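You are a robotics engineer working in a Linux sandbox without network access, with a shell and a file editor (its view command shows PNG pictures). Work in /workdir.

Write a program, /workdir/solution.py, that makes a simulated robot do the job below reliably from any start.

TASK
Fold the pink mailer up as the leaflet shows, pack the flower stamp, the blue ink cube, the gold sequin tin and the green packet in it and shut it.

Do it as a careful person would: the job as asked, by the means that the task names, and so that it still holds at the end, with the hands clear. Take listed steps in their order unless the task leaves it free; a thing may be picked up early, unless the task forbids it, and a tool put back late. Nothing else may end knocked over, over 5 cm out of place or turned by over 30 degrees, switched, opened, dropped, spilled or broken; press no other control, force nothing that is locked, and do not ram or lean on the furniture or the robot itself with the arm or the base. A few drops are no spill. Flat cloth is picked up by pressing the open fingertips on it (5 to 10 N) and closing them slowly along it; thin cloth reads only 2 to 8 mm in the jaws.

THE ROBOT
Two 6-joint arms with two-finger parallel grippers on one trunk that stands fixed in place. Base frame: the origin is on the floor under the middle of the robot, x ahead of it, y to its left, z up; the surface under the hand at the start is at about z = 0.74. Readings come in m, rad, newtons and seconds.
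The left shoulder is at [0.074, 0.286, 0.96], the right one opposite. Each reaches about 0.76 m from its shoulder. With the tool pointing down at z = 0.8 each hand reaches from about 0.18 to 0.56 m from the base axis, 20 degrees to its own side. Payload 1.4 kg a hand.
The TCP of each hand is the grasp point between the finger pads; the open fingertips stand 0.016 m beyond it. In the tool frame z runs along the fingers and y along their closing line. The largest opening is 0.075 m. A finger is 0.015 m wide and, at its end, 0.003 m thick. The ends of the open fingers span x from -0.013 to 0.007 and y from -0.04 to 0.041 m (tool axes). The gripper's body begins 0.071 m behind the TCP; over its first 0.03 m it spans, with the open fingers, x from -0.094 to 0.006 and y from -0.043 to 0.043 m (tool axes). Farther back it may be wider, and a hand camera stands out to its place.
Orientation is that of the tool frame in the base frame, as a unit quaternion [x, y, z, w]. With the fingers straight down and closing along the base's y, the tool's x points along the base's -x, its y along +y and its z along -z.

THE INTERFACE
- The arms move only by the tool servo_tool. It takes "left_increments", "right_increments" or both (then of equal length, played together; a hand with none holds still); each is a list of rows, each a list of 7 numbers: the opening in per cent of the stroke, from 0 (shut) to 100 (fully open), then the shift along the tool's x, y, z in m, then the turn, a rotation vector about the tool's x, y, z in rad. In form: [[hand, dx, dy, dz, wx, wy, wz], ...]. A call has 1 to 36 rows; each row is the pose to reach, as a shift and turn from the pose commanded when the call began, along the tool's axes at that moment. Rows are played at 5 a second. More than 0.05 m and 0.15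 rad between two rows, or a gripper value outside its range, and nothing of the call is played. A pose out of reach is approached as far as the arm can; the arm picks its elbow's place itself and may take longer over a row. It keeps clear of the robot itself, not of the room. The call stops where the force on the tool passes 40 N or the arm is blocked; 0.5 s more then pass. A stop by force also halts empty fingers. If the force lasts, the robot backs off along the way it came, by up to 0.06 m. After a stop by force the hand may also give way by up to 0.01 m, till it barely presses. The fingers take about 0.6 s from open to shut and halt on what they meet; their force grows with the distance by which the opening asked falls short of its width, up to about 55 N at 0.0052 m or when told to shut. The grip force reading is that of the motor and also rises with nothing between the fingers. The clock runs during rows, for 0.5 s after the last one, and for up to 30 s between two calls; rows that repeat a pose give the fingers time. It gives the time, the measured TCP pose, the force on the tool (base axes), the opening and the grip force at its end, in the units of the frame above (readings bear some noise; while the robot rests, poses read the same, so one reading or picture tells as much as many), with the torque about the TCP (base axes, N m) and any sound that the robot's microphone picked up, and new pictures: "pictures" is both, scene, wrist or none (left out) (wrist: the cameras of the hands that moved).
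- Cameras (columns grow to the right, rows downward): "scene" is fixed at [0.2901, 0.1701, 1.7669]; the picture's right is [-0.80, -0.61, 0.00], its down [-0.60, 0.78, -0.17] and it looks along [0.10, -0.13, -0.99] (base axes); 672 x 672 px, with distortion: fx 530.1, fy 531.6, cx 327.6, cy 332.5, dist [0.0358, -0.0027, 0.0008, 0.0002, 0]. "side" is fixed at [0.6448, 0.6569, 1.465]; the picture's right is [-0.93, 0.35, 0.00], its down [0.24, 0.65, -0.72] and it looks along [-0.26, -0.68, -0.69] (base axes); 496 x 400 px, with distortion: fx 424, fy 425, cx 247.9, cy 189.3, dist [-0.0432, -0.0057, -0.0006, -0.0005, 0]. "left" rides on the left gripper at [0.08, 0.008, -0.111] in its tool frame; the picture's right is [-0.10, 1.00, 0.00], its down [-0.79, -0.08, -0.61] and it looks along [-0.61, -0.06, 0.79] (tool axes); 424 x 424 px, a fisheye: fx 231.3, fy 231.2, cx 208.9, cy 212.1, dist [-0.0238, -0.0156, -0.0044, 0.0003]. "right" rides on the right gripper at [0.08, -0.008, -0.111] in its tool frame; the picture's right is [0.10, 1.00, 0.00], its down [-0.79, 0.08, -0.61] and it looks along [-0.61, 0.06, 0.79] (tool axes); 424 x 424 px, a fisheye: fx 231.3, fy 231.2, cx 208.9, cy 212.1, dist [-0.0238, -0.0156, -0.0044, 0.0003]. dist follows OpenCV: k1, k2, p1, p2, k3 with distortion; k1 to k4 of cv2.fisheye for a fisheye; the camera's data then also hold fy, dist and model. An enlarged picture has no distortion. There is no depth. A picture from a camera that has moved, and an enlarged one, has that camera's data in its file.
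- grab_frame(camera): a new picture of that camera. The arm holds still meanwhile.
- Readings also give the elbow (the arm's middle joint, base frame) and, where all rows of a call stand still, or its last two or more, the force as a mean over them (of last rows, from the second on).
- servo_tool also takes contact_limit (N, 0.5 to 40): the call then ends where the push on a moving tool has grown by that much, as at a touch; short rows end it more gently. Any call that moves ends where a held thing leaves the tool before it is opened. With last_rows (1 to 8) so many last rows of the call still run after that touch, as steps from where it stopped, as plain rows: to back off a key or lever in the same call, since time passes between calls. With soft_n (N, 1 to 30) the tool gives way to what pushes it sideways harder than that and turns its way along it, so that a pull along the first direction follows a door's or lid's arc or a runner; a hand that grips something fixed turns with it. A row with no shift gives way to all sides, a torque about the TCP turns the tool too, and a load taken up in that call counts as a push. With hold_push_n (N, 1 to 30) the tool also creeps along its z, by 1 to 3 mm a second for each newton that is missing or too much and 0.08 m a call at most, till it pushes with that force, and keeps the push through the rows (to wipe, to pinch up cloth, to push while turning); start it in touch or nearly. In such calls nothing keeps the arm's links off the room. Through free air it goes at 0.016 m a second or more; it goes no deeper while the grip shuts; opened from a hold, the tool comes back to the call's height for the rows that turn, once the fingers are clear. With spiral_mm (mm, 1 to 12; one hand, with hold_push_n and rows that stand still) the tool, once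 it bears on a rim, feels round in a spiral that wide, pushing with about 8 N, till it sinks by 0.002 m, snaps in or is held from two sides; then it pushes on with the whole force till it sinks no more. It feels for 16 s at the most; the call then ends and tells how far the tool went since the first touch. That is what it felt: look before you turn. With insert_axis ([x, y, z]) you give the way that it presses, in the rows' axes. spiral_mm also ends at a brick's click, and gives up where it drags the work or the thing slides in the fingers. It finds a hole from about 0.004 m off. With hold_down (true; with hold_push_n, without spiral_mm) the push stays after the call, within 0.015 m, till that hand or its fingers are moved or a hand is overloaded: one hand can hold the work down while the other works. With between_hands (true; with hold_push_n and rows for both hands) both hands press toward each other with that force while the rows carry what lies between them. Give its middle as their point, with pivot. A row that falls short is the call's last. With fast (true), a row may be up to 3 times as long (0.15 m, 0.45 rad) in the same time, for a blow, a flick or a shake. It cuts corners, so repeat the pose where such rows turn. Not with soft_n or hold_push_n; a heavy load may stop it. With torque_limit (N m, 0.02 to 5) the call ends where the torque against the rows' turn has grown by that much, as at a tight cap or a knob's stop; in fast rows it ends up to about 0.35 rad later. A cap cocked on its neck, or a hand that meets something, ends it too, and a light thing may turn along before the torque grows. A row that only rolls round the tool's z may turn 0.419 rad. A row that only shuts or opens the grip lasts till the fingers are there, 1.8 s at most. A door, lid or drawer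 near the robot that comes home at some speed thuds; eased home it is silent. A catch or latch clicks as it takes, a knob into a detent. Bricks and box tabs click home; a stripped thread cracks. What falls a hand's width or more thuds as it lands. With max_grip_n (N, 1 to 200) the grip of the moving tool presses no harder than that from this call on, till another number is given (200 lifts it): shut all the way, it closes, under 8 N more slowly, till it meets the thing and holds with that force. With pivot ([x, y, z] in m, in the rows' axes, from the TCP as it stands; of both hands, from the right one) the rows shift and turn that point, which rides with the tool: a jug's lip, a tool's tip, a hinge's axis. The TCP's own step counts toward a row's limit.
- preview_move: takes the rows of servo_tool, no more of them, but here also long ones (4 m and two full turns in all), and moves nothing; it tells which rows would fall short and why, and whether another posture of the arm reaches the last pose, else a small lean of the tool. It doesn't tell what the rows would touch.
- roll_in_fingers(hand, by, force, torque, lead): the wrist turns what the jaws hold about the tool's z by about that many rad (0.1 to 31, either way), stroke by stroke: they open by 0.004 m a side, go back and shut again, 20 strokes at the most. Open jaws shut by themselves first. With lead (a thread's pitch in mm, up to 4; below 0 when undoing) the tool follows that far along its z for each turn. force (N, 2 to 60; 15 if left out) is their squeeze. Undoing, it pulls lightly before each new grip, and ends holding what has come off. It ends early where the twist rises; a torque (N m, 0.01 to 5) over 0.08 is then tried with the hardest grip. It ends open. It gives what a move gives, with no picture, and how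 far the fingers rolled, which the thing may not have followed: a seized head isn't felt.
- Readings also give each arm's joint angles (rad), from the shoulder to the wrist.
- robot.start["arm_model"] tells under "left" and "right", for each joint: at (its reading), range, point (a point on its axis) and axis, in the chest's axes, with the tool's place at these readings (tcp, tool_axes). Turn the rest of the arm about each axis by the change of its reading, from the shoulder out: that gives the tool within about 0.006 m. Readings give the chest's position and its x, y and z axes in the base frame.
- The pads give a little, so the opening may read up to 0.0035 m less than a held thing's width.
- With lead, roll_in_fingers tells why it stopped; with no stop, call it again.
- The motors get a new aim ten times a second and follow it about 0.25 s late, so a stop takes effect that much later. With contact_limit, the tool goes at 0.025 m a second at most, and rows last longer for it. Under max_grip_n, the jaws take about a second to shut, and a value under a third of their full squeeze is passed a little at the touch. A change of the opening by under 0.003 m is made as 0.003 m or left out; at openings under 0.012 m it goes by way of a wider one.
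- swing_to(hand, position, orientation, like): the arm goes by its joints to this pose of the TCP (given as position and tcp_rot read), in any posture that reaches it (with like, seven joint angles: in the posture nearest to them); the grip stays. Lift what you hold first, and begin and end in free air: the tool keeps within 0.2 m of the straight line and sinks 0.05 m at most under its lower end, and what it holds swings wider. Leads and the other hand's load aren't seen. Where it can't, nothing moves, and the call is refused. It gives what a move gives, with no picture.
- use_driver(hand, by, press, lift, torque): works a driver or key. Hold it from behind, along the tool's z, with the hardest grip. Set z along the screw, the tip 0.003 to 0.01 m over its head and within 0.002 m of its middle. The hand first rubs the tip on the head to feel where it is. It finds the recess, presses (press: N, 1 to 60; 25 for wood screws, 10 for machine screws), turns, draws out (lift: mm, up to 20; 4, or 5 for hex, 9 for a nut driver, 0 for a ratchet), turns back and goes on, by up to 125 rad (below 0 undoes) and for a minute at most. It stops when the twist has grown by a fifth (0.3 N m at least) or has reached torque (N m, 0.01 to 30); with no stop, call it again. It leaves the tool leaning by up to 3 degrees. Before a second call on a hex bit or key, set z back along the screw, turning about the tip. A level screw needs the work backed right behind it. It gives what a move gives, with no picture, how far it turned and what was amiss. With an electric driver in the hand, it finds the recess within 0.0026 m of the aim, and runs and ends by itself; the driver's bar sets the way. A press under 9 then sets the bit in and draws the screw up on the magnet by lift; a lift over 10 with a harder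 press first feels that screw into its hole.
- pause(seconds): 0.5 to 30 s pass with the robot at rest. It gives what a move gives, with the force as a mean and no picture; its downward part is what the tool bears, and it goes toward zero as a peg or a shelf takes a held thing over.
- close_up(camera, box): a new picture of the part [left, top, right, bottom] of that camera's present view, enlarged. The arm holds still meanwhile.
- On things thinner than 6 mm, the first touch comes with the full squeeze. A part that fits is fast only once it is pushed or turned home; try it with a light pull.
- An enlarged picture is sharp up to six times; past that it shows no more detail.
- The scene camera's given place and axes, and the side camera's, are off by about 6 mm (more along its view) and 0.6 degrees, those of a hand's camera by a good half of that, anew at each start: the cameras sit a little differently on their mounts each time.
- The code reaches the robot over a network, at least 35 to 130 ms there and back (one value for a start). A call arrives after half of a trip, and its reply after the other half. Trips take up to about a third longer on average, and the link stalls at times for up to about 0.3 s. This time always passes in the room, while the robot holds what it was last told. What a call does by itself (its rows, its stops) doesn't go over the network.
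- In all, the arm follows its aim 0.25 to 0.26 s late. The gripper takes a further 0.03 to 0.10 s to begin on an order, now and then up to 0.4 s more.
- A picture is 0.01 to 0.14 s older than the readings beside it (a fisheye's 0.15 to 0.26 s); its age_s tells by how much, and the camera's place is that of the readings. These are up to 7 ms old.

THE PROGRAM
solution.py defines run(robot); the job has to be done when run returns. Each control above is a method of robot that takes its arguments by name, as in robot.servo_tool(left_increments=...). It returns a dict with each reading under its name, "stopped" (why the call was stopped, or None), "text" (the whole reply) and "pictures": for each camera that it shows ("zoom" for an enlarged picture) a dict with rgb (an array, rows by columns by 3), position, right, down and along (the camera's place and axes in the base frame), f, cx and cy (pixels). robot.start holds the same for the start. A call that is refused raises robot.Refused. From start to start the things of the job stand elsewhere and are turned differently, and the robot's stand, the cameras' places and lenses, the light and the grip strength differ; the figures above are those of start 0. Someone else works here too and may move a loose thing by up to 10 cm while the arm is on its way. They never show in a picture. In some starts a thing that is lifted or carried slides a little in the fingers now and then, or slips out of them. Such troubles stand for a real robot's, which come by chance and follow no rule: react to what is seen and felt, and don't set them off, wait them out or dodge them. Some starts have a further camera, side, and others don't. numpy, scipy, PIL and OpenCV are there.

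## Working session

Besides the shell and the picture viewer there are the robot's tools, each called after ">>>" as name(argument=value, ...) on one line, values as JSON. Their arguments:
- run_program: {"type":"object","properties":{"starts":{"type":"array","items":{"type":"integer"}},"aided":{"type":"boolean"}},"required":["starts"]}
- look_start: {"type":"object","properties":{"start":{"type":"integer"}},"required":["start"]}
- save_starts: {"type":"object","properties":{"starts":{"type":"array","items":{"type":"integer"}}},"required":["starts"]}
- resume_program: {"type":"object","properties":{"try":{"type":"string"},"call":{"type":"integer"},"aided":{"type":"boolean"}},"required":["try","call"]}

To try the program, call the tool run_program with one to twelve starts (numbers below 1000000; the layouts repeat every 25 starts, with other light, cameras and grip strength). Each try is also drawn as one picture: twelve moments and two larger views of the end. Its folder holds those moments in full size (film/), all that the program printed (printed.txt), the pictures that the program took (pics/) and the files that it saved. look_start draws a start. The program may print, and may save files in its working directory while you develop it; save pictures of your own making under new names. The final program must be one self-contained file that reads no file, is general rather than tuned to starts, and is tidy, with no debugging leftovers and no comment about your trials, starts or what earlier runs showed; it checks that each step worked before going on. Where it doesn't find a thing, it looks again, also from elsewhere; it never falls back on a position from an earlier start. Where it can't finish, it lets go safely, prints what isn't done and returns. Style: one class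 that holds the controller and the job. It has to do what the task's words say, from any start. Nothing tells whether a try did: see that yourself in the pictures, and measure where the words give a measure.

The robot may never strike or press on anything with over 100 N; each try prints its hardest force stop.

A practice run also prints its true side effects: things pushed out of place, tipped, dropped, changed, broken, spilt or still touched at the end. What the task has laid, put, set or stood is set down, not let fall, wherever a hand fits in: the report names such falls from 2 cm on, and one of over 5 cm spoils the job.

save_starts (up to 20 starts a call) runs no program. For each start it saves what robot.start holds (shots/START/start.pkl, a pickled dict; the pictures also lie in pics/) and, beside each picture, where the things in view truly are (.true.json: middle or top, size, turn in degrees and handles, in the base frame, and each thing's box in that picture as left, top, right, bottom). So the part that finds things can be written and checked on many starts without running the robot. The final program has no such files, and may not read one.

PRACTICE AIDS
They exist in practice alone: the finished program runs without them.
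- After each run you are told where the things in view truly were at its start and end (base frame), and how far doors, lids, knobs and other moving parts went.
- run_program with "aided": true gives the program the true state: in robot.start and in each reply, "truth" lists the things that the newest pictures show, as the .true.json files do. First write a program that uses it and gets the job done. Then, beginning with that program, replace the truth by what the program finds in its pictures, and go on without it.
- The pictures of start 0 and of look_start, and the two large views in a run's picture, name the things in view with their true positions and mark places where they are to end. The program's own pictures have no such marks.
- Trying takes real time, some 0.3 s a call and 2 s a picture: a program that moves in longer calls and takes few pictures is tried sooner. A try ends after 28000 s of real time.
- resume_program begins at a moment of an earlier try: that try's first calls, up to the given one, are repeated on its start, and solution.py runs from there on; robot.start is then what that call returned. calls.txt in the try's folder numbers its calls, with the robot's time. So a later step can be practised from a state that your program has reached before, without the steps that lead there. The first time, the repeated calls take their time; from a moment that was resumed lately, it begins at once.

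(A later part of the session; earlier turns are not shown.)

```bash
cd /workdir; cat src/c_vision.py
```

```text
    # -------------------------------------------------------------- seeing

    def box_pose(self, state=None):
        box = (self.state if state is None else state)[BOX_STATE:]
        return box[:3].copy(), rotation([box[3], box[4], 0]) @ rotation(box[5] * Z)

    def box_place(self):
        """The mailer's x, y and heading."""
        box = self.state[BOX_STATE:]
        return vec(box[0], box[1], wrapped(np.degrees(box[5])))

    def angle(self, name):
        return np.degrees(self.state[HINGE_STATE[name]])

    def panel_poses(self, state):
        origin, axes = self.box_pose(state)
        angles = {name: np.degrees(state[i]) for name, i in HINGE_STATE.items()}
        poses = {name: panel_pose(name, **angles) for name in PANELS}
        return {name: (axes @ turn, axes @ shift + origin) for name, (turn, shift) in poses.items()}

    def assume(self, index, value, spread):
        self.covariance[index, :] = self.covariance[:, index] = 0
        self.state[index], self.covariance[index, index] = value, spread ** 2

    def assume_place(self, place, spread=15.0):
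        self.assume(BOX_STATE, place[0], spread)
        self.assume(BOX_STATE + 1, place[1], spread)
        self.assume(BOX_STATE + 5, np.radians(place[2]), spread / 150)

    def assume_angles(self, angles, spread=4.0):
        for name, angle in angles.items():
            self.assume(HINGE_STATE[name], np.radians(angle), np.radians(spread))

    def picture(self, camera, box=None):
        """A new picture, with its pinkness and with what the arm read at the time."""
        if box is None:
            shot = self.call("grab_frame", camera=camera)["pictures"][camera]
        else:
            shot = self.call("close_up", camera=camera, box=[int(edge) for edge in box])["pictures"]["zoom"]
        colour = cv2.GaussianBlur(shot["rgb"].astype(np.float32), (0, 0), 0.7)
        light = colour.sum(2)
        picture = dict(shot, camera=camera, colour=colour, light=light,
                       pink=(light - 3 * colour[..., 1]) / (light + 40),
                       told=(1000 * np.asarray(shot["position"]), np.c_[shot["right"], shot["down"], shot["along"]]))
        if camera in HANDS:
            joints, (tcp, turn) = self.read_joints(camera), self.read_pose(camera)
            place, axes = picture["told"]
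            picture.update(joints=joints, torques=weight_torques(self.chains[camera], joints),
                           mount=((place - tcp) @ turn, turn.T @ axes))
        return picture

    def camera_pose(self, picture, state):
        camera = picture["camera"]
        if camera not in HANDS:
            place, axes = picture["told"]
            return place + state[SCENE_STATE:SCENE_STATE + 3], rotation(state[SCENE_STATE + 3:SCENE_STATE + 6]) @ axes
        tcp, turn = self.tool_pose(camera, picture["joints"], state, picture["torques"])
        place, axes = picture["mount"]
        arm = state[ARM_STATE[camera]:]
        return tcp + turn @ (place + arm[15:18]), turn @ rotation(arm[18:21]) @ axes

    def view(self, picture, state=None, play=np.zeros(6)):
        place, axes = self.camera_pose(picture, self.state if state is None else state)
        return dict(picture, place=place + play[:3], axes=rotation(play[3:]) @ axes)

    def fit_fingers(self, hand):
        """Finds how a hand's camera sits from the outline of its own fingertips."""
        picture = self.picture(hand, (120, 140, 300, 320))
        points, along, finger = finger_edges(self.gap(hand))
        light = cv2.GaussianBlur(picture["light"], (0, 0), 0.7)
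        mount = slice(ARM_STATE[hand] + 15, ARM_STATE[hand] + 21)
        state, prior = self.state.copy(), np.linalg.inv(self.covariance)

        def seated(error):
            return dict(picture, place=picture["mount"][0] + error[:3], axes=rotation(error[3:]) @ picture["mount"][1])

        for reach in (30, 30, 20, 12, 8, 5, 4, 4):
            pixels, normals = image_normals(seated(state[mount]), points, along)
            normals *= -finger[:, None]
            offsets = np.arange(-reach - 2, reach + 2.01, 0.25)
            profile = sample(light, pixels[:, None] + offsets[:, None] * normals[:, None])
            rise = np.nan_to_num(profile[:, 8:] - profile[:, :-8])
            jacobian = np.zeros((len(points), STATE_SIZE))
            jacobian[:, mount] = np.transpose([((project(seated(state[mount] + nudge), points) - pixels) * normals).sum(1)
                                               for nudge in 1e-5 * np.eye(6)]) / 1e-5
            step, information = robust_step(jacobian, offsets[4:-4][rise.argmax(1)], 0.5 * (rise.max(1) > 25),
                                            max(0.7, reach / 4), prior, state - self.state)
            state += step
        self.state, self.covariance = state, np.linalg.inv(information)

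    def edge_terms(self, picture, state, first, poses, reach):
        """The misses of the mailer's outline in a picture and how they change with the state."""
        view = self.view(picture, state, state[first:first + 6])
        rim, pixels, normals, names = silhouette_edges(view, poses)
        if len(rim) < 3:
            return np.zeros((0, len(state))), np.zeros(0)
        misses, seen = pink_edges(view, pixels, normals, reach)
        rim, pixels, normals, names = rim[seen], pixels[seen], normals[seen], names[seen]
        slope = np.transpose([((project(view, rim + 0.1 * axis) - pixels) * normals).sum(1) for axis in (X, Y, Z)]) / 0.1
        by_camera = -np.c_[slope, np.cross(rim - view["place"], slope)]
        jacobian = np.zeros((len(rim), len(state)))
        jacobian[:, first:first + 6] = by_camera
        place, axes = self.camera_pose(picture, state)
        own = ARM_STATE.get(picture["camera"], SCENE_STATE)
        for i in range(own, own + (21 if picture["camera"] in HANDS else 6)):
            nudged = state.copy()
            nudged[i] += 1e-5
            new_place, new_axes = self.camera_pose(picture, nudged)
            twist = new_axes @ np.linalg.inv(axes)
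            jacobian[:, i] = by_camera @ np.r_[new_place - place, twist[2, 1], twist[0, 2], twist[1, 0]] / 1e-5
        jacobian[:, BOX_STATE:BOX_STATE + 6] = np.c_[slope, np.cross(rim - self.box_pose(state)[0], slope)]
        for hinge, i in HINGE_STATE.items():
            moves = np.isin(names, [name for name in PANELS if hangs_on(name, hinge)])
            turn, shift = poses[hinge]
            levers = rim[moves] - turn @ PANELS[hinge].hinge - shift
            jacobian[moves, i] = np.cross(levers, slope[moves]) @ turn @ PANELS[hinge].axis
        return jacobian, misses[seen]

    def fit(self, pictures, reaches):
        """Fits arms, cameras and mailer to its outline; gives the new estimate and the share of edges that agree."""
        start = np.r_[self.state, np.zeros(6 * len(pictures))]
        play = np.concatenate([np.repeat((0.6, 0.002) if picture["camera"] in HANDS else (0.2, 0.0003), 3)
                               for picture in pictures])
        prior = np.diag(np.r_[np.zeros(STATE_SIZE), play ** -2])
        prior[:STATE_SIZE, :STATE_SIZE] = np.linalg.inv(self.covariance)
        state = start.copy()
        for reach in reaches:
            poses = self.panel_poses(state)
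            jacobian, misses = map(np.concatenate, zip(*(
                self.edge_terms(picture, state, STATE_SIZE + 6 * k, poses, reach) for k, picture in enumerate(pictures))))
            step, information = robust_step(jacobian, misses, 0.3, max(0.6, reach / 4), prior, state - start)
            state += step
        covariance = np.linalg.inv(information)[:STATE_SIZE, :STATE_SIZE]
        return state[:STATE_SIZE], covariance, (abs(misses) < 1.2).sum() / (len(misses) + 20)

    def agreement(self, views, state):
        """How much pink, less how much table, the mailer would cover in the views."""
        poses = self.panel_poses(state)
        return sum(float(view["evidence"][silhouette(view, poses) > 0].sum()) for view in views)

    def evidence(self, picture):
        pink = picture["pink"]
        return dict(self.view(picture), evidence=np.clip(pink / 0.04 - 1, 0, 1) - np.clip(-pink / 0.03 - 0.3, 0, 1))

    def search_hinge(self, pictures, name, low, high):
        views, trial = [self.evidence(picture) for picture in pictures], self.state.copy()
        scores = {}
        for angle in sweep(low, high, 4):
            trial[HINGE_STATE[name]] = np.radians(angle)
            scores[angle] = self.agreement(views, trial) - 0.3 * abs(angle - self.angle(name))
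        self.assume_angles({name: max(scores, key=scores.get)})

    def search_box(self, picture, headings):
        """Finds the mailer, in its present shape, anywhere on the table in a scene picture."""
        view, pitch = self.evidence(picture), 4.0
        xs, ys = np.arange(-200, 1100, pitch), np.arange(-700, 900, pitch)
        evidence = from_above(view, view["evidence"], xs, ys, TABLE)
        around, trial, best = np.arange(-320, 321, pitch), self.state.copy(), (0.0, None)
        x, y = trial[BOX_STATE:BOX_STATE + 2]
        for heading in headings:
            trial[BOX_STATE + 5] = np.radians(heading)
            mask = silhouette(view, self.panel_poses(trial)).astype(np.float32)
            shape = from_above(view, mask, x + around, y + around, TABLE)
            scores = cv2.matchTemplate(evidence, shape, cv2.TM_CCORR)
            i, j = np.unravel_index(scores.argmax(), scores.shape)
            if scores[i, j] > max(best[0], 0.25 * shape.sum()):
                best = scores[i, j], (xs[i] - around[0], ys[j] - around[0], heading)
        if best[1] is None:
            raise RuntimeError("the mailer is not seen")
        return vec(*best[1])

    def follow_box(self, scene, spread):
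        """Loosens the mailer's place by spread, or takes a new one if it has been moved."""
        place = self.box_place()
        found = self.search_box(scene, place[2] + sweep(-28, 28, 4))
        if np.linalg.norm((found - place) * (1, 1, 2)) > 15:
            self.assume_place(found)
        else:
            for i, more in ((BOX_STATE, spread), (BOX_STATE + 1, spread), (BOX_STATE + 5, spread / 150)):
                self.covariance[i, i] += more ** 2

    def look(self, **loose):
        """Measures the mailer's place and its hinges; loose ones are sought between two angles."""
        pictures = [self.picture(camera) for camera in ("scene",) + HANDS]
        self.follow_box(pictures[0], 8.0)
        self.assume_angles({name: self.angle(name) for name in HINGES if abs(self.angle(name)) > 3}, 3.0)
        for reaches in ((20, 14, 10, 6), (8, 6, 4, 3, 3)):
            for name, (low, high) in loose.items():
                self.search_hinge(pictures, name, low, high)
            state, covariance, share = self.fit(pictures, reaches)
            self.state[BOX_STATE:] = state[BOX_STATE:]
        if share < 0.5:
            raise RuntimeError("the mailer does not look as expected")
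        self.state, self.covariance = state, covariance

    def map_room(self, picture):
        """For each spot of the table, the distance to the nearest thing other than the blank."""
        view = self.view(picture)
        red, green = picture["colour"][..., 0], picture["colour"][..., 1]
        warmth = (red - green) / (red + green + 25)
        blank = silhouette(view, self.panel_poses(self.state))
        margin, ring = (cv2.dilate(blank, np.ones((size, size), np.uint8)) for size in (9, 41))
        table = np.percentile(warmth[ring > margin], 25)
        taken = ((warmth > table + 0.06) & (margin == 0)).astype(np.uint8)
        for hand in HANDS:
            tcp, _, points, _ = forward(self.chains[hand], self.read_joints(hand))
            for a, b, radius in zip(points[1:5], [*points[2:5], tcp], (70, 60, 70, 115)):
                ends = np.round(project(view, [a, b])).astype(int).tolist()
                cv2.line(taken, *ends, 0, int(2 * radius * view["f"] / np.linalg.norm(a - view["place"])))
        taken = from_above(view, taken, np.arange(0, 1000, 4.0), np.arange(-500, 700, 4.0), TABLE)
        taken = cv2.morphologyEx(taken, cv2.MORPH_OPEN, np.ones((4, 4), np.uint8))
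        self.room = 4 * cv2.distanceTransform(1 - taken, cv2.DIST_L2, 5) - 4 * cv2.distanceTransform(taken, cv2.DIST_L2, 5)

    def clearance(self, place, points):
        origin, axes = table_pose(*place)
        x, y, _ = (points @ axes.T + origin).T
        return sample(self.room, np.c_[(y + 500) / 4, x / 4][None], 0.0).min()
```

```bash
cd /workdir; cat src/d_fold.py src/e_pack.py src/f_shut.py
```

```text
    # ------------------------------------------------------- common actions

    def rest(self, *hands):
        """Takes hands to the mailer's sides, from where their cameras see it."""
        x, y, _ = self.box_place()
        pose = table_pose(np.clip(x, 380, 430), np.clip(y, 60, 200), 5)
        for hand in hands:
            self.use(hand, TIP)
        self.travel({hand: [self.in_base(hand, at((-10, 200, 130), Rz(-90) @ Ry(-30), FULL_GAP, NONE), pose)]
                     for hand in hands}, step=40, swing=8, grip=200)
        for hand in hands:
            self.regain_command(hand)

    def release(self, hand, back=50.0):
        """Opens a hand a little and draws it back along its fingers."""
        gap = min(FULL_GAP, max(self.gap(hand) + 6, 32.0))
        self.travel({hand: [at(push=NONE), at(gap=gap)]}, dwell=2, grip=200)
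        self.withdraw(hand, back)

    def withdraw(self, hand, back):
        tip, turn = self.aim(hand)
        self.travel({hand: [at(push=NONE), at(tip - back * turn[:, 2])]})

    def let_go(self):
        for hand in HANDS:
            for action in (self.release, self.rise, self.rest):
                try:
                    action(hand)
                except RuntimeError as trouble:
                    print(f"While letting go: {trouble}.")

    def rise(self, hand, height=115.0):
        tip = self.aim(hand)[0]
        self.travel({hand: [at(push=NONE), at(tip + Z * max(0.0, TABLE + height - tip[2]))]})

    def pinch(self, hand, way, grip, least, most):
        """Shuts a hand at the end of a way and checks what it holds."""
        self.go(hand, *way, at(gap=0), dwell=4, grip=grip)
        self.check_grip(hand, least, most)

    def check_grip(self, hand, least=0.8, most=6.0):
        if not least < self.gap(hand) < most:
            raise RuntimeError(f"the {hand} hand does not hold the card")

    def bear_on(self, hand, place, turn, gap, force):
        """Stands a hand's fingertips on the mailer and leans on it."""
        self.use(hand, HEEL)
        self.go(hand, at(place + 30 * Z, turn, gap), at(place + 8 * Z))
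        push = 0.35 * force
        self.go(hand, at(place), at(push=-push * Z), step=5)
        for _ in range(4):
            lacking = force - self.borne(hand)
            if lacking < 0.17 * force:
                return
            push += min(8.0, 0.55 * lacking)
            self.go(hand, at(push=-push * Z))

    def slide(self, hands, place):
        """Moves the mailer along the table with hands that hold it or bear on it."""
        start, (origin, axes) = self.box_place(), self.box_pose()
        change = np.r_[place[:2] - start[:2], wrapped(place[2] - start[2])]
        ways = {}
        for hand in hands:
            tip, turn = self.aim(hand)
            poses = [table_pose(*(start + t * change)) for t in sweep(0, 1, 0.125)[1:]]
            ways[hand] = [at(shift + spin @ axes.T @ (tip - origin), spin @ axes.T @ turn) for shift, spin in poses]
        self.travel(ways, step=12, swing=3, dwell=2)
        self.assume_place(place)

    def best_place(self, wanted, options, footprint, start=None):
        """The option nearest the wanted place where a footprint, also on its way from start, is clear."""
        def cost(place):
            way = [place] if start is None else [start + t * (place - start) for t in (0.4, 0.7, 1.0)]
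            room = min(self.clearance(stop, footprint) for stop in way)
            return np.linalg.norm((place - wanted) * (1.5, 1, 2)) + 12 * max(0.0, 15 - room)

        return min(map(np.array, itertools.product(*options)), key=cost)

    # --------------------------------------------------------- first steps

    def survey(self):
        """Finds the blank, learns how arms and cameras truly sit, and chooses where to work."""
        self.travel({"left": [at((300, 400, 980), DOWN, FULL_GAP)], "right": [at((280, -330, 980), DOWN, FULL_GAP)]},
                    step=45, swing=8)
        for hand in HANDS:
            self.regain_command(hand)
        self.state, self.covariance = first_estimate()
        scene = self.picture("scene")
        self.assume_place(vec(400, 100, 0))
        self.assume_place(self.search_box(scene, sweep(-180, 176, 4)), 30)
        self.state, self.covariance, _ = self.fit([scene], (10, 6, 4, 3, 3))
        self.map_room(scene)
        x, y, _ = self.box_place()
        middle = vec(np.clip(x + 30, 370, 450), np.clip(y, 60, 160), TABLE + 110)
        for number, (lean, pitch, roll) in enumerate([(10, 10, 0), (10, 35, 60), (30, 20, -60), (-10, 30, 0)]):
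            ways = {}
            for hand, mirror in MIRROR.items():
                tip = middle + mirror @ (170 * Y)
                facing = Rz(bearing(tip - self.chains[hand].points[0]))
                ways[hand] = [at(tip, facing @ mirror @ Rx(-lean) @ Ry(-pitch) @ Rz(-roll) @ mirror @ DOWN)]
            self.travel(ways, step=40, swing=8, dwell=1)
            if number == 0:
                for hand in HANDS:
                    self.fit_fingers(hand)
            pictures = [self.picture(camera) for camera in ("scene",) + HANDS]
            self.follow_box(pictures[0], 1.0)
            self.state, self.covariance, share = self.fit(pictures, (30, 30, 20, 14, 10, 6, 4, 3, 3))
            if share < 0.5:
                raise RuntimeError("the blank does not look as expected")
        self.choose_places()

    def choose_places(self):
        """Places to lay the blank, to fold its walls and to pack it, clear of the other things."""
        def rims(*names):
            return np.vstack([PANELS[name].rim for name in PANELS if name.endswith(names)])

        def patch(xs, ys):
            return np.array([(x, y, 0) for x in sweep(*xs, 15) for y in sweep(*ys, 15)])

        sides = rims("back_ear", "inner")
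        folding = np.vstack([sides, patch((-30, 20), (-262, 262)), patch((60, 185), (-140, 140))])
        fold = self.best_place(vec(410, 120, 5), (sweep(395, 420, 5), sweep(110, 200, 10), sweep(-5, 15, 5)), folding)
        flat = np.vstack([sides, rims("tuck", "wing"), patch((150, 260), (140, 200))])
        self.places = {
            "fold": fold,
            "flat": self.best_place(vec(380, fold[1], 8), (sweep(320, 390, 10), sweep(110, 200, 10), sweep(-4, 28, 4)),
                                    flat, self.box_place()),
            "pack": self.best_place(vec(405, 60, 8), ([405.0], sweep(60, 120, 10), [8.0]), patch((-65, 65), (-105, 105)))}

    def lay_out(self):
        """Slides the flat blank to its place under two fingertips."""
        place = self.places["flat"]
        for _ in range(4):
            now = self.box_place()
            if np.linalg.norm((now - place) * (1.5, 1, 3)) < 20:
                return
            spot = min((vec(0, 150, 3), vec(90, 125, 3), vec(190, 105, 3)),
                       key=lambda spot: abs((now[0] + place[0]) / 2 + spot[0] - 440))
            turns = {}
            for hand in HANDS:
                self.use(hand, TIP)
                ends = [self.in_base(hand, at(spot), table_pose(*end))[0] for end in (now, place)]
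                far = max(np.linalg.norm((end - self.chains[hand].points[0])[:2]) for end in ends)
                facing = Rz(bearing(sum(ends) / 2 - self.chains[hand].points[0]) - (now[2] + place[2]) / 2)
                turns[hand] = Rx(-8) @ MIRROR[hand] @ facing @ MIRROR[hand] @ Ry(-np.interp(far, (400, 650), (0, 44)))
            self.together({hand: [at(spot + 60 * Z, turns[hand], 0)] for hand in HANDS}, step=40, swing=8, dwell=1)
            self.look()
            if np.linalg.norm(self.box_place() - now) > 12:
                continue
            self.together({hand: [at(spot + 9 * Z)] for hand in HANDS})
            self.together({hand: [at(spot), at(push=-3 * Z)] for hand in HANDS}, step=5, dwell=1)
            self.slide(HANDS, place)
            self.together({hand: [at(push=NONE), at(spot + 90 * Z, gap=FULL_GAP)] for hand in HANDS}, dwell=1)
            self.look()
        raise RuntimeError("the blank does not stay under the fingers")

    # ---------------------------------------------------- front and back wall

    def raise_wing(self, force):
        """Pushes the left wing up by its edge, to have a handle on the flat blank."""
        hinge, length, gap = WING_HINGE + 192 * X, 53.1, 41.0
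        edge, place = hinge + length * Y, vec(150, 50, 3)
        facing = bearing(self.local("right", self.chains["right"].points[0]) - place) + 180
        self.use("right", HEEL)
        self.bear_on("right", place, self.posture("right", (place, place + 40 * Z), (
            Rz(facing) @ Ry(-pitch) for pitch in sweep(8, 48, 4))), FULL_GAP, 24)
        self.use("left", pad_corner(Rx(-9) @ Ry(-12), Y, gap))
        turn = self.posture("left", (edge, hinge + 60 * Z), (Rx(-9) @ Ry(-pitch) for pitch in sweep(12, 40, 4)))
        self.go("left", at(edge + vec(0, 25, 45), turn, gap), dwell=1)
        self.look()
        self.go("left", at(edge + vec(0, 5, 8)))
        self.go("left", at(edge + vec(0, 4, -2.5)), step=5, dwell=1)
        bearing_down = self.pushes["right"][2] * Z
        self.together({"left": [at(edge + vec(0, 4 - 4 * t, -2.5), push=-t * (force * Y + 6 * Z)) for t in (0.25, 0.5, 0.75, 1)],
                       "right": [at(push=bearing_down - 0.4 * t * force * Y) for t in (0.25, 0.5, 0.75, 1)]}, dwell=1)
        self.go("left", *(at(arc(hinge, Y, a, length, 1.5) + 3 * Z, push=-arc(NONE, Y, a, force) - max(0, 6 - 0.6 * a) * Z)
                          for a in sweep(5, 60, 5)), step=4)
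        clear = arc(hinge, Y, 45, length + 12)
        self.together({"left": [at(clear, push=NONE), at(clear + vec(5, 40, 0))], "right": [at(push=bearing_down)]},
                      step=15, dwell=1)
        self.look(left_wing=(0, 48))

    def wing_grip(self, back=0.0, lid=0.0, wing=None, lift=0.0, push=None, gap=None, away=0.0):
        """The waypoint that holds the left wing; lift tips the blank up about its front wall."""
        wing = np.interp(back, (10, 90), (40, 2)) if wing is None else wing
        turn, shift = panel_pose("left_wing", back=back, lid=lid, left_wing=wing)
        tip = FRONT_HINGE + Ry(-lift) @ (turn @ (WING_HINGE + vec(204, 43, 0)) + shift - FRONT_HINGE)
        turn = Ry(-lift) @ turn @ Rx(-90) @ Ry(np.interp(back, (5, 90), (-12, 52)))
        return at(tip + away * turn[:, 2], turn, gap, push)

    def take_flat_wing(self):
        for force in (9, 11, 13):
            if self.angle("left_wing") < 13:
                self.raise_wing(force)
        if self.angle("left_wing") < 13:
            raise RuntimeError("the wing does not come up")
        turn = self.wing_grip()[1]
        self.use("left", pad_corner(turn, Y, 28))
        self.go("left", at((196, 160, 40), turn, 28), at((196, 152, 5)))
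        self.go("left", at((196, 120, 5)), step=10)
        self.use("left", PAD)
        self.go("left", self.wing_grip(gap=9), step=8)
        self.pinch("left", [], 14, 0.8, 6)
        self.assume_angles({"left_wing": 38})

    def crease_front(self):
        """Tips the blank up over its front wall, which then stands off the table."""
        self.rise("right", 60)
        self.bear_on("right", vec(-95, 15, 3), Rx(-25) @ Rz(-90), 37, 24)
        self.go("left", *(self.wing_grip(min(5, a / 6), lift=a) for a in sweep(6, 70, 7)), step=20)
        self.go("left", *(self.wing_grip(5, lift=a) for a in (60, 50, 40, 32)), step=30)
        self.rise("right", 55)
        self.use("right", HEEL)
        self.together({"left": [self.wing_grip(5, lift=a) for a in (20, 10, 0)],
                       "right": [at((-85, 30, 75)), at((-50, 60, 90)), at((-5, 75, 90), Rz(-90) @ Ry(-42), 40)]}, step=20, dwell=1)
        self.check_grip("left")
        self.look(front=(0, 48))
        if self.angle("front") < 18:
            raise RuntimeError("the front wall does not stay off the table")

    def raise_back(self):
        """Bends the back wall half up and takes the blank to the folding place."""
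        self.bear_on("right", vec(-5, 42, 3), Rz(-90) @ Ry(-42), 8, 24)
        self.go("left", *(self.wing_grip(b, push=Ry(-b) @ Z * b / 70) for b in sweep(10, 90, 10)), step=20)
        self.go("left", *(self.wing_grip(b, push=NONE) for b in sweep(80, 48, 11)), step=20)
        self.assume_angles({"back": 47, "left_wing": 26})
        self.check_grip("left")
        self.go("right", at(push=-2 * Z))
        self.slide(HANDS, self.places["fold"])
        self.rise("right", 60)

    def fold_back(self):
        """Folds the back wall far over by the left wing, so that it springs back to upright."""
        if self.angle("back") < 20:
            self.take_flat_wing()
            if self.angle("front") < 18:
                self.crease_front()
            self.raise_back()
        else:
            angles = [self.angle(name) for name in ("back", "lid", "left_wing")]
            self.use("left", PAD)
            self.go("left", self.wing_grip(*angles, gap=45, away=70), self.wing_grip(*angles))
            self.pinch("left", [], 14, 0.8, 6)
        self.use("right", HEEL)
        self.go("right", at((0, 205, 70), Rz(-90) @ Ry(-30), FULL_GAP), dwell=1)
        self.look(back=(30, 90))
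        self.bear_on("right", vec(0, 212, 3), Rz(-90) @ Ry(-30), FULL_GAP, 27)
        self.go("left", *(self.wing_grip(b, push=Ry(-b) @ Z * b / 70) for b in sweep(self.angle("back"), 130, 10)), step=20)
        self.go("left", self.wing_grip(130, -12, push=-Z), self.wing_grip(130, -30, push=-2 * Z), step=12, dwell=1, grip=45)
        for back in sweep(135, 175, 4):
            self.go("left", self.wing_grip(back, 100 - back, push=-4 * Z), dwell=1)
            if self.borne("left") > 27:
                break
        self.wait(7)
        self.check_grip("left")
        way = [(135, -35, 2), (118, -8, -10), (100, 12, -20), (90, 22, -28), (90, 22, -28), (85, 10, -12), (82, 0, 0)]
        self.go("left", *(self.wing_grip(*angles, push=NONE) for angles in way), step=20)
        self.release("left")
        self.rise("right")
        self.rest(*HANDS)
        self.assume_angles({"back": 88, "lid": -19, "left_wing": 3, "left_back_ear": -32, "right_back_ear": -32}, 8)
        self.look(back=(60, 100), lid=(-36, 8))
        if self.angle("back") < 80:
            raise RuntimeError("the back wall does not stand")

    def fold_front(self):
        """Pushes the front wall far over, so that it springs back to upright."""
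        hinge, turn, gap = FRONT_HINGE + 48 * Y, Rx(-33) @ Ry(-18) @ Rz(-90), 30.0

        def behind(angle, force):
            return at(arc(hinge, -X, angle, np.interp(angle, (20, 70), (56, 54)), 1.5) + 3 * Z,
                      push=Ry(angle) @ Z * force * np.interp(angle, (20, 60, 135), (0, 2, 3.5)))

        self.use("right", HEEL)
        self.together({"left": [at((-60, 150, 140), turn, gap)], "right": [at((10, 100, 110), Rz(-90) @ Ry(-42), 8)]})
        self.bear_on("right", vec(16, 42, 3), Rz(-90) @ Ry(-42), 8, 24)
        self.use("left", pad_corner(turn, -X, gap))
        start = self.angle("front")
< truncated lines 280-310 >
...push=-4 * Z), dwell=1)
        self.assume_angles({"front": 90})
        return on_wall(90), turn

    def hold_side(self, hand):
        """Takes the mailer by a finished side wall; gives the grip's place and turn."""
        place, turn = vec(-8, 94.8, 30), Ry(-24)
        self.use(hand, TIP)
        self.go(hand, at(place + 70 * Z, turn, 32), at(place))
        self.pinch(hand, [at(gap=14)], 30, 5, 13)
        self.go(hand, at(push=-4 * Z), dwell=1)
        return place, turn

    def fold_ear(self, hand, wall):
        """Pushes an ear in and far round with the shut fingers, so that it springs back to square."""
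        name, is_back = f"left_{wall}_ear", wall == "back"
        end, stands, far = (1 if is_back else -1), self.angle(wall), (148 if is_back else 146)

        def behind(angle, force=0.0, offset=NONE):
            leans = stands - is_back * np.interp(angle, (90, 150), (0, 12))
            turn, shift = panel_pose(name, **{wall: leans, name: angle})
            tip = turn @ vec(end * 91.5, 138.8, -4.5 if is_back else -2.5) + shift
            tool = (Rx(-np.interp(angle, (60, 100, 135), (50, 25, 8)))
                    @ Ry(-np.interp(angle, (0, 60, 100, 135), (15, 45, 45, 39))) if is_back else Rz(-90) @ Ry(-33))
            return at(np.maximum(tip, (-np.inf, -np.inf, 24)) + offset, tool, 0, force * turn[:, 2])

        way_in = [(18, 70, 75), (18, 40, 10), (14, 0, 0)] if is_back else [(-18, 30, 75), (-18, 10, 10), (-14, 0, 0)]
        self.use(hand, TIP)
        self.go(hand, *(behind(-45, 0, offset) for offset in way_in))
        self.go(hand, *(behind(a, 1) for a in sweep(-45, 90, 15)), *(behind(a, 1.3) for a in sweep(102, far, 12)), step=15, dwell=1)
        self.wait(5)
        self.go(hand, *(behind(a) for a in sweep(far, 70, 16)[1:]), behind(70, 0, (0, 15, 10)), behind(70, 0, (0, 25, 75)))
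        self.assume_angles({f"{hand}_{wall}_ear": 88})

    def fold_ears(self, hand):
        holder, ears = OTHER[hand], {wall: f"{hand}_{wall}_ear" for wall in ("front", "back")}
        self.hold_front(holder)
        self.look()
        for wall, ear in ears.items():
            if self.angle(ear) < 70:
                self.fold_ear(hand, wall)
        self.rest(hand)
        self.release(holder, 70)
        self.rest(holder)
        self.look(back=(56, 100), **{ear: (-48, 100) for ear in ears.values()})
        if min(map(self.angle, ears.values())) < 70:
            raise RuntimeError(f"the {hand} ears are not in")

    def right_back(self, hand):
        """Pushes the back wall upright again where the ears have pulled it back."""
        def behind(angle, out=0.0, force=0.0):
            return at(arc(BACK_HINGE + (78 + out) * Y, X, angle, np.interp(angle, (40, 90), (52, 38)), 3),
                      Rx(-62) @ Ry(-12), 0, -force * X)

        self.use(hand, HEEL)
        self.go(hand, behind(45, 100))
        self.go(hand, behind(45), step=15)
        self.go(hand, *(behind(a, force=2) for a in sweep(55, 96, 11)), step=10, dwell=1)
        self.go(hand, behind(65), behind(65, 100))
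        self.assume_angles({"back": 85})

    def side_waypoint(self, y, z, lean, gap=0.0, pitch=24.0):
        """A waypoint at a side wall, for the pad of the finger nearer the mailer's middle."""
        turn = Rx(-lean) @ Ry(-pitch)
        return at(vec(-8, y, z) + turn @ Y * gap / 2, turn, gap)

    def roll_side(self, hand, grip):
        """Tips the mailer to get a finger under a side flap, raises it and rolls its end inward."""
        def tipped(angle, force=0.0):
            return at(98.2 * Y + Rx(-angle) @ (grip[0] - 98.2 * Y), Rx(-angle) @ grip[1], push=-force * Z)

        def raising(angle):
            _, y, z = arc(SIDE_HINGE, Y, angle, 116 - angle / 45, angle / 22.5)
            return self.side_waypoint(y, z, 42, 0, np.interp(angle, (0, 60), (10, 24)))

        def rolling(angle):
            crest = vec(0, 98.2, 64.6) + Rx(min(90, 0.65 * angle)) @ Z * 6.8
            _, y, z = arc(crest, Y, 90 + angle, 44, np.interp(angle, (0, 90, 180), (4, 2.5, 1.5)))
            lean = np.interp(angle, (0, 70, 110, 160), (42, 20, 15, 0))
            outside = (np.interp(angle, (95, 130, 170), (114, 102, 99.7)) - y) / np.cos(np.radians(lean))
            return self.side_waypoint(y, z, lean, np.interp(angle, (10, 70), (0, 70)) if angle < 95 else outside)

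        holder = OTHER[hand]
        self.use(hand, TIP)
        self.go(hand, *(self.side_waypoint(250, z, 42, 0, 10) for z in (90, 12)))
        self.go(holder, tipped(7), swing=3.5)
        self.go(hand, self.side_waypoint(214, 9, 42, 0, 10), step=10)
        self.go(holder, tipped(0), tipped(0, 5), swing=2.3)
        self.go(hand, *map(raising, sweep(13, 90, 9)), step=12)
        self.go(hand, *map(rolling, sweep(15, 150, 8)), step=8)
        self.go(hand, self.side_waypoint(81.8, 25, 0, 28), dwell=1)

    def lock_side(self, hand):
        """Squeezes a rolled side wall and draws it down till its tabs click into the base."""
        clicks = self.clicks
        self.go(hand, *(self.side_waypoint(*pad, 0, gap) for pad, gap in
                        [((83.8, 27), 22), ((86.8, 29), 16), ((89.8, 31), 10), ((93.8, 32), 0)]), dwell=3, grip=55)
        self.check_grip(hand, 5, 13)
        self.go(hand, self.side_waypoint(93.8, 30, 0), dwell=3, grip=14)
        for z in sweep(26, 11, 3):
            if self.clicks >= clicks + 2 or self.borne(hand) > 30:
                break
            self.go(hand, self.side_waypoint(93.8, z, 0), dwell=1)
        self.go(hand, self.side_waypoint(78.8, z + 5, 0, 30), dwell=2, grip=200)
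        self.go(hand, self.side_waypoint(79.8, 100, 0, 30))
        return self.clicks > clicks

    def level_top(self, hand):
        """Presses the inner edge of a side wall's top down level."""
        self.go(hand, at((0, 92.5, 92), Ry(-4), 0), at((0, 92.5, 76)))
        for z in sweep(68, 50, 3):
            self.go(hand, at((0, 92.5, z)), dwell=1)
            if self.borne(hand) > 21:
                break
        self.go(hand, at((0, 92.5, 100)))

    def fold_side(self, hand):
        holder = OTHER[hand]
        grip = self.hold_side(holder) if self.angle(f"{holder}_outer") > 80 else self.hold_front(holder)
        self.look(back=(56, 100))
        if self.angle("back") < 84 and self.angle(f"{holder}_outer") < 80:
            self.right_back(hand)
        self.roll_side(hand, grip)
        locked = self.lock_side(hand)
        self.assume_angles({f"{hand}_{part}": 90 for part in ("outer", "top", "inner", "front_ear", "back_ear")}, 2)
        self.assume_angles({"front": 90, "back": 90}, 2)
        self.regain_command(hand)
        self.level_top(hand)
        self.rest(hand)
        self.release(holder, 70)
        self.rest(holder)
        self.look()
        if not locked:
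            raise RuntimeError(f"the {hand} wall's tabs did not click")

    def bring_near(self):
        """Slides the box to where the right hand reaches all of it."""
        self.hold_side("right")
        self.go("right", at(push=NONE))
        self.slide(["right"], self.places["pack"])
        self.release("right", 70)
        self.rest(*HANDS)
        self.look(lid=(-40, 8))

    # -------------------------------------------------------------- packing

    def pack(self, name):
        pass

    # ------------------------------------------------------------ the lid

    def stand_on_side(self, hand):
        self.use(hand, HEEL)
        self.go(hand, at((-5, 125, 110), Rz(-90) @ Ry(-55), 60))
        self.bear_on(hand, vec(-5, 94.5, 66), Rz(-90) @ Ry(-55), 60, 16)

    def lid_grip(self, lid, gap=None, away=0.0, radius=104.0):
        turn = Ry(-lid) @ Rz(-90) @ Ry(-55)
        return at(on_panel("lid", vec(124.7 + radius, 42, 1.5), back=90, lid=lid) + away * turn[:, 2], turn, gap)

    def hold_lid(self, hand):
        lid = self.angle("lid")
        self.use(hand, TIP)
        self.go(hand, self.lid_grip(lid, 60, 100, 134), self.lid_grip(lid, 60, 60, 112), self.lid_grip(lid))
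        self.pinch(hand, [at(gap=20)], 40, 0.8, 6)

    def fold_wing(self, hand):
        """Pushes a wing in and far round while the other hand holds the lid."""
        holder, lid = OTHER[hand], 6.0

        def behind(angle, force=0.0, out=0.0):
            turn, shift = panel_pose("left_wing", back=90, lid=lid, left_wing=angle)
            return at(turn @ vec(198.7, 127.4, -2.5) + shift + out * Y,
                      Ry(-lid - np.interp(angle, (60, 150), (0, 22))) @ Rz(-90) @ Ry(-55), 0, force * turn[:, 2])

        self.stand_on_side(hand)
        self.hold_lid(holder)
        self.go(holder, *(self.lid_grip(angle) for angle in (0, 12, 22, 12, lid)))
        self.rise(hand)
        self.use(hand, TIP)
        self.go(hand, behind(-25, out=70), behind(-25))
        self.go(hand, *(behind(a, 1) for a in sweep(-10, 90, 15)), *(behind(a, 1.5) for a in sweep(102, 160, 12)), step=15, dwell=1)
        self.wait(5)
        self.go(hand, *(behind(a) for a in sweep(143, 75, 17)), behind(75, out=70))
        self.go(holder, self.lid_grip(0))
        self.release(holder, 100)
        self.rest(*HANDS)
        self.assume_angles({"lid": -2, f"{hand}_wing": 89})
        self.look(lid=(-24, 16), **{f"{hand}_wing": (0, 104)})
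        if self.angle(f"{hand}_wing") < 75:
            raise RuntimeError(f"the {hand} wing is not in")

    def bend_tuck(self):
        """Bends the tuck flap over by its corner."""
        def grip(tuck, gap=None, away=0.0, lid=None):
            lid = np.interp(tuck, (0, 60), (0, -10)) if lid is None else lid
            turn = Ry(-lid - tuck) @ Rz(-90) @ Ry(-52)
            return at(on_panel("tuck", vec(275.8, 52, 1.5), back=90.5, lid=lid, tuck=tuck) + away * turn[:, 2], turn, gap)

        tuck, lid = self.angle("tuck"), self.angle("lid")
        self.use("left", TIP)
        self.go("left", grip(tuck, 50, 90, lid), grip(tuck, 50, 0, lid))
        self.pinch("left", [at(gap=20)], 40, 0.8, 6)
        self.go("left", *map(grip, sweep(tuck, 96, 10)), dwell=1)
        self.go("left", *map(grip, sweep(86, 44, 11)))
        self.go("left", grip(44, 20), dwell=2, grip=200)
        self.go("left", grip(44, 20, 70))
        self.assume_angles({"lid": -6, "tuck": 44})

    def close_lid(self):
        """Steers the tuck flap over with one finger, pinches it in across the lid's edge and presses the lid down."""
        lid, tuck = self.angle("lid"), self.angle("tuck")

        def on_tuck(lid, tuck, radius, above=0.0):
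            return on_panel("tuck", vec(243.8 + radius, -5, -above), back=90.5, lid=lid, tuck=tuck)

        def on_lid(lid, above=0.0):
            return on_panel("lid", vec(208.8, -5, -above), back=90.5, lid=lid)

        def span(near, far, push):
            across = far - near
            return at((near + far) / 2, Ry(-bearing(across[::2])) @ Rz(-90) @ Ry(-35), np.linalg.norm(across), push)

        def resistance(lid, bent):
            """The force at the finger that the two creases take."""
            square = 2.6 * min(bent - tuck + 18, 0.45 * bent + 25) / 42
            along = (2.8 * (0.45 * lid + 25) - square * (42 + 119 * np.cos(np.radians(bent)))) / (119 * np.sin(np.radians(bent)))
            return Ry(-90 - lid - bent) @ vec(along, 0, square)

        def steering(lid, bent, above=0.0, share=0.8):
            near, slope = on_tuck(lid, bent, 42, above), np.interp(lid + bent, (40, 75, 100, 132), (0, -14, -14, 2))
            return span(near, near + Ry(-slope) @ X * np.interp(bent, (65, 98), (75, 62)), share * resistance(lid, bent))

        def pinching(lid, push=NONE):
            return span(on_tuck(lid, 126, 33), on_lid(lid), 1.2 * Ry(-90 - lid) @ Z + push)

        def pressing(lid, force, above=0.0):
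            return span(on_lid(lid, above) - Ry(-8) @ X * 66, on_lid(lid, above), -force * Z)

        self.use("left", HEEL)
        self.go("left", steering(lid, tuck, 45, 0), steering(lid, tuck, 4, 0))
        stops = [(lid, tuck), (20, tuck + 5), (33, 64), (35, 82), (34, 98)]
        self.go("left", *(steering(*angles) for a, b in zip(stops, stops[1:]) for angles in np.linspace(a, b, 5)[1:]), step=10)
        self.go("left", span(on_tuck(34, 103, 41), on_lid(34), 0.6 * resistance(34, 100)), step=4, dwell=1)
        self.go("left", pinching(36, X - Z), step=4, dwell=2)
        self.go("left", *map(pinching, sweep(40, 70, 4)), step=6, dwell=1)
        self.go("left", pressing(72, 1), step=6, swing=3.5, dwell=1)
        for lid in (80, 86, 90, 92, 94, 96, 98):
            self.go("left", pressing(lid, 2), step=5, dwell=1)
            if lid > 88 and self.borne("left") > 10:
                break
        self.withdraw("right", 40)
        self.rest("right")
        self.wait(8)
        self.go("left", pressing(88, 0), pressing(82, 0), pressing(82, 0, 70), step=10)
        self.rest("left")

    def shut(self):
        self.stand_on_side("right")
        if self.angle("tuck") < 30:
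            self.bend_tuck()
        self.look(lid=(-24, 60), tuck=(12, 80))
        if self.angle("tuck") < 30:
            raise RuntimeError("the tuck flap does not stay bent")
        self.close_lid()
        self.assume_angles({"lid": 91, "tuck": 89})
        self.look(lid=(32, 92))
        if self.angle("lid") < 85:
            raise RuntimeError("the lid does not stay shut")

    # ------------------------------------------------------------- the job

    def steps(self):
        return [("finding the blank", self.survey),
                ("laying the blank out", self.lay_out),
                ("the back wall", self.fold_back),
                ("the front wall", self.fold_front),
                ("the left ears", self.fold_ears, "left"),
                ("the right ears", self.fold_ears, "right"),
                ("the right wall", self.fold_side, "right"),
                ("the left wall", self.fold_side, "left"),
                ("bringing the box near", self.bring_near),
                *((f"packing the {name}", self.pack, name) for name in GOODS),
                ("the left wing", self.fold_wing, "left"),
                ("the right wing", self.fold_wing, "right"),
                ("shutting the lid", self.shut)]

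    def attempt(self, title, step, *arguments):
        """Does a step; after trouble it lets go, looks again and tries anew."""
        for number in range(3):
            try:
                if number and self.places:
                    self.look()
                step(*arguments)
                return True
            except RuntimeError as trouble:
                print(f"Trouble with {title}: {trouble}.")
                self.let_go()
        return False

    def run(self):
        steps = self.steps()
        for number, step in enumerate(steps):
            if not self.attempt(*step):
                print("Not done: " + ", ".join(title for title, *_ in steps[number:]) + ".")
                return
        print("The mailer is folded, packed and shut.")


def run(robot):
    Packer(robot).run()
```

```bash
cd /workdir; cat dev/harness.py dev/dry2.py
```

```text
# ======================= dev harness
import pickle, os, time, traceback, sys
CFG=dict(resume=None,stop=None,cheat=False,retry=True,trace=False,dump=True)
np.set_printoptions(precision=1, suppress=True, linewidth=170)
TRUE={'front':'front wall','back':'back wall','lid':'lid','tuck':'tuck flap'}
for _h in HANDS: TRUE.update({f'{_h}_front_ear':f'{_h} front ear',f'{_h}_back_ear':f'{_h} back ear',f'{_h}_outer':f'{_h} outer wall',f'{_h}_top':f'{_h} wall top',f'{_h}_inner':f'{_h} inner wall',f'{_h}_wing':f'{_h} lid wing'})
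def short(n): return ''.join(w[0] for w in n.split('_')).upper() if '_' in n else n
class Done(BaseException): pass
class Dev(Packer):
    def __init__(s,robot):
        s.n=0; s.truth={}; s.shots=[]; s.nlook=0
        if CFG['resume']:
            run_,k=CFG['resume']; s.__dict__.update(pickle.load(open(f'/workdir/runs/{run_}/state_{k}.pkl','rb'))); s.robot=robot; s.shots=[]
            s.reading.update(robot.start)
        else: Packer.__init__(s,robot); s.index=0
        s.note(robot.start); s.log=open('log.txt','w',buffering=1); s.t0=time.time()
    def say(s,*a,loud=False):
        print(*a,file=s.log)
        if loud: print(*a)
    def note(s,r):
        for t in r.get('truth') or []: s.truth[t['name']]=dict(t,n=s.n)
    def call(s,name,**kw):
        if CFG['trace'] and name=='servo_tool' and s.index in CFG['trace']: kw['pictures']='both'
        try: r=Packer.call(s,name,**kw)
        finally: s.n+=1
        s.note(r)
        if r.get('stopped'): s.say('   STOP',s.n,r['stopped'][:120])
        if r.get('heard'): s.say('   heard',s.n,r['heard'])
        return r
    def travel(s,ways,**kw):
        try: Packer.travel(s,ways,**kw)
        finally:
            f=sys._getframe(1)
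            while f.f_code.co_name in('go','together'): f=f.f_back
            o,B=s.box_pose()
            for h in ways:
                p,R=s.spot(h); a,Ra=s.aim(h)
                s.say(f'#{s.n} t={s.reading["t"]} {f.f_code.co_name} {h[0]} tip={(p-o)@B} err={(p-a)@B} rot={np.degrees(np.linalg.norm(rotvec(R@Ra.T))):.1f} F={np.array(s.reading[h+"_contact_force"])@B} gap={s.gap(h):.1f}')
            if CFG['trace'] and s.index in CFG['trace']: s.say('      true',' '.join(f'{short(n)}={a:.0f}' for n,a in s.true_angles(1).items() if abs(a)>2),s.true_box())
    def true_angles(s,age=4):
        return {n:s.truth['pink mailer '+k]['now'] for n,k in TRUE.items() if s.truth.get('pink mailer '+k,{'n':-99})['n']>s.n-age}
    def true_box(s):
        m=s.truth.get('pink mailer'); return None if not m else vec(1000*m['centre'][0],1000*m['centre'][1],wrapped(m['yaw']+90),m['tilt'])
    def picture(s,*a,**k):
        p=Packer.picture(s,*a,**k); s.shots=s.shots[-2:]+[p]; return p
    def fit(s,pictures,reaches):
        r=Packer.fit(s,pictures,reaches); s.share=r[2]; return r
    def look(s,**loose):
        before=s.state.copy(),s.covariance.copy(); t0=time.time(); s.share=-1
        try: Packer.look(s,**loose)
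        finally:
            t=s.true_angles(); tb=s.true_box()
            s.say(f'  look{s.nlook} #{s.n} share={s.share:.2f} box={s.box_place()}',f'd={s.box_place()-tb[:3]} tilt={tb[3]}' if tb is not None else '',
                ' '.join(f'{short(n)}={s.angle(n):.0f}'+(f'/{t[n]:.0f}' if n in t else '') for n in HINGES if n in loose or abs(s.angle(n)-t.get(n,s.angle(n)))>5),loud=CFG.get('loud',True))
            s.say('     all',' '.join(f'{short(n)}={s.angle(n):.0f}'+(f'/{t[n]:.0f}' if n in t else '') for n in HINGES if abs(s.angle(n))>2 or abs(t.get(n,0))>2),f'{time.time()-t0:.1f}s')
            if CFG['dump']:
                pickle.dump(dict(before=before,after=s.state.copy(),loose=loose,true=t,box=tb,chains=s.chains,step=s.index,pics=[{k:v for k,v in p.items() if k not in('colour','light','pink')} for p in s.shots]),open(f'look_{s.nlook:02d}.pkl','wb'))
            s.nlook+=1
            if CFG['cheat']: s.assume_angles(t,1)
    def let_go(s):
        s.say(traceback.format_exc()[-700:])
        if not CFG['retry']: raise Done
        Packer.let_go(s)
    def run(s):
        steps=s.steps()
        try:
            while s.index<len(steps):
                d={k:v for k,v in s.__dict__.items() if k not in('robot','log','shots')}; d['reading']={k:v for k,v in s.reading.items() if k not in('pictures','truth')}
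                pickle.dump(d,open(f'state_{s.index}.pkl','wb'))
                s.say(f'== {s.index} {steps[s.index][0]} @{s.n} t={s.reading["t"]} real={time.time()-s.t0:.0f}',loud=True)
                if s.index==CFG['stop']: break
                if not s.attempt(*steps[s.index]): print('GAVE UP'); break
                if s.index==0: s.say('  ',{k:v.tolist() for k,v in s.places.items()},s.box_place(),s.true_box(),loud=True)
                s.index+=1
        except Done: pass
def run(robot): Dev(robot).run()
import sys,pickle,collections
exec(open('/workdir/final.py').read())
np.set_printoptions(precision=1, suppress=True, linewidth=170)
class Fake:
    start=pickle.load(open('/workdir/shots/12/start.pkl','rb'))
class Dry(Packer):
    def __init__(s): Packer.__init__(s,Fake()); s.worst=collections.defaultdict(lambda:[0,999]); s.astray=set()
    def play(s,poses,options): pass
    def call(s,*a,**k): return {}
    def read_joints(s,h): return s.joints.get(h,Packer.read_joints(s,h))
    def check_grip(s,*a): pass
    def borne(s,h): return 0 if sys._getframe(1).f_code.co_name!='bear_on' else 50
    def lock_side(s,h): Packer.lock_side(s,h); return True
    def look(s,**loose):
        f=sys._getframe(1).f_code.co_name
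        if f=='raise_wing' and loose: s.assume_angles({'left_wing':20})
        if f=='crease_front': s.assume_angles({'front':32})
        if f=='fold_ears' and loose: s.assume_angles({'back':70})
    def commands(s,hand,rows):
        f=sys._getframe(1)
        while f.f_code.co_name in('go','together','travel','<dictcomp>','pinch','bear_on'): f=f.f_back
        key=f.f_code.co_name+':'+hand[0]; q=s.joints[hand]
        for tip,turn,gap,push in rows:
            q,short,askew=s.solve(hand,tip,turn,q); w=s.worst[key]; w[0]=max(w[0],askew if short<4 else 99); w[1]=min(w[1],(tip-190*turn[:,2])[0])
        return [(None,None,0)],q
    def report(s): return ' '.join(f'{k}={a:.0f}'+(f'/x{x:.0f}' if x<205 else '') for k,(a,x) in s.worst.items() if a>3 or x<205)
def trial(flat,fold,pack,first,last,start=None):
    d=Dry(); d.places=dict(flat=vec(*flat),fold=vec(*fold),pack=vec(*pack)); d.assume_place(vec(*(start or (flat if first<=2 else fold if first<=8 else pack))))
    if first>2: d.assume_angles(dict(front=32,back=88,lid=-19))
    if first>8: d.assume_angles(dict(front=90,back=90))
    d.rest(*HANDS); d.worst.clear(); d.joints={h:d.solve(h,*d.aim(h),vec(0,.7,1.6,.9,1.57,0))[0] for h in HANDS}
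    try:
        for t,f,*a in d.steps()[first:last]: f(*a)
    except RuntimeError as e: return 'ERR '+str(e)+' '+d.report()
    return d.report()
if __name__=='__main__':
    print('all',trial((380,120,8),(410,120,5),(405,60,8),2,99))
    for flat in[(320,120,8),(320,200,8),(320,120,28),(320,200,28),(350,160,20),(390,110,-4),(390,200,-4),(390,200,28),(390,110,28)]: print('flat',flat,trial(flat,(410,120,5),(405,60,8),2,3))
    for fold in[(395,110,-5),(395,110,15),(395,200,-5),(395,200,15),(420,110,-5),(420,110,15),(420,200,-5),(420,200,15),(410,160,5)]: print('fold',fold,trial((370,fold[1],8),fold,(405,60,8),2,9))
    for pack in[(405,60,8),(405,120,8),(390,60,8),(390,90,8)]: print('pack',pack,trial((370,120,8),(410,120,5),pack,9,99))
```

```bash
cd /workdir; sed -n 200,245p src/d_fold.py; python3 dev/dry2.py
```

```text
        self.go("left", at((196, 160, 40), turn, 28), at((196, 152, 5)))
        self.go("left", at((196, 120, 5)), step=10)
        self.use("left", PAD)
        self.go("left", self.wing_grip(gap=9), step=8)
        self.pinch("left", [], 14, 0.8, 6)
        self.assume_angles({"left_wing": 38})

    def crease_front(self):
        """Tips the blank up over its front wall, which then stands off the table."""
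        self.rise("right", 60)
        self.bear_on("right", vec(-95, 15, 3), Rx(-25) @ Rz(-90), 37, 24)
        self.go("left", *(self.wing_grip(min(5, a / 6), lift=a) for a in sweep(6, 70, 7)), step=20)
        self.go("left", *(self.wing_grip(5, lift=a) for a in (60, 50, 40, 32)), step=30)
        self.rise("right", 55)
        self.use("right", HEEL)
        self.together({"left": [self.wing_grip(5, lift=a) for a in (20, 10, 0)],
                       "right": [at((-85, 30, 75)), at((-50, 60, 90)), at((-5, 75, 90), Rz(-90) @ Ry(-42), 40)]}, step=20, dwell=1)
        self.check_grip("left")
        self.look(front=(0, 48))
        if self.angle("front") < 18:
            raise RuntimeError("the front wall does not stay off the table")

    def raise_back(self):
        """Bends the back wall half up and takes the blank to the folding place."""
        self.bear_on("right", vec(-5, 42, 3), Rz(-90) @ Ry(-42), 8, 24)
        self.go("left", *(self.wing_grip(b, push=Ry(-b) @ Z * b / 70) for b in sweep(10, 90, 10)), step=20)
        self.go("left", *(self.wing_grip(b, push=NONE) for b in sweep(80, 48, 11)), step=20)
        self.assume_angles({"back": 47, "left_wing": 26})
        self.check_grip("left")
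        self.go("right", at(push=-2 * Z))
        self.slide(HANDS, self.places["fold"])
        self.rise("right", 60)

    def fold_back(self):
        """Folds the back wall far over by the left wing, so that it springs back to upright."""
        if self.angle("back") < 20:
            self.take_flat_wing()
            if self.angle("front") < 18:
                self.crease_front()
            self.raise_back()
        else:
            angles = [self.angle(name) for name in ("back", "lid", "left_wing")]
            self.use("left", PAD)
            self.go("left", self.wing_grip(*angles, gap=45, away=70), self.wing_grip(*angles))
            self.pinch("left", [], 14, 0.8, 6)
        self.use("right", HEEL)
all fold_front:l=0/x205 hold_lid:r=32 bend_tuck:l=4 close_lid:l=7
flat (320, 120, 8) crease_front:l=3/x150
flat (320, 200, 8) crease_front:l=6/x150
flat (320, 120, 28) crease_front:l=16/x78
flat (320, 200, 28) crease_front:l=3/x78
flat (350, 160, 20) crease_front:l=4/x133
flat (390, 110, -4) take_flat_wing:l=5
flat (390, 200, -4) take_flat_wing:l=12 crease_front:l=4 raise_back:l=99
flat (390, 200, 28) ERR the right hand does not reach the mailer 
flat (390, 110, 28) crease_front:l=4/x148
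fold (395, 110, -5) crease_front:l=0/x200 slide:l=16 fold_back:l=10 withdraw:l=6
fold (395, 110, 15) crease_front:l=0/x200 fold_back:l=0/x205 fold_front:l=0/x170
fold (395, 200, -5) crease_front:l=0/x200 slide:l=99 fold_back:l=22 withdraw:l=7 fold_front:l=4 fold_ear:l=99 level_top:r=32
fold (395, 200, 15) crease_front:l=0/x200 fold_back:l=7/x205 fold_front:l=0/x170 level_top:r=11
fold (420, 110, -5) crease_front:l=0/x200 slide:l=8 fold_back:l=10 withdraw:l=6
fold (420, 110, 15) crease_front:l=0/x200 fold_front:l=0/x195 fold_ear:r=4 level_top:r=99
fold (420, 200, -5) crease_front:l=0/x200 slide:l=99 fold_back:l=99 withdraw:l=6 fold_ear:l=99 level_top:r=8
fold (420, 200, 15) crease_front:l=0/x200 fold_back:l=6 fold_front:l=0/x195 fold_ear:r=7 right_back:r=5 level_top:r=14
fold (410, 160, 5) crease_front:l=0/x200 fold_back:l=8 withdraw:l=4 fold_front:l=0/x205 level_top:r=99
pack (405, 60, 8) hold_lid:r=32 bend_tuck:l=4 close_lid:l=7
pack (405, 120, 8) hold_lid:r=41 bend_tuck:l=4
pack (390, 60, 8) hold_lid:r=20 bend_tuck:l=5
pack (390, 90, 8) hold_lid:r=34 bend_tuck:l=5
```

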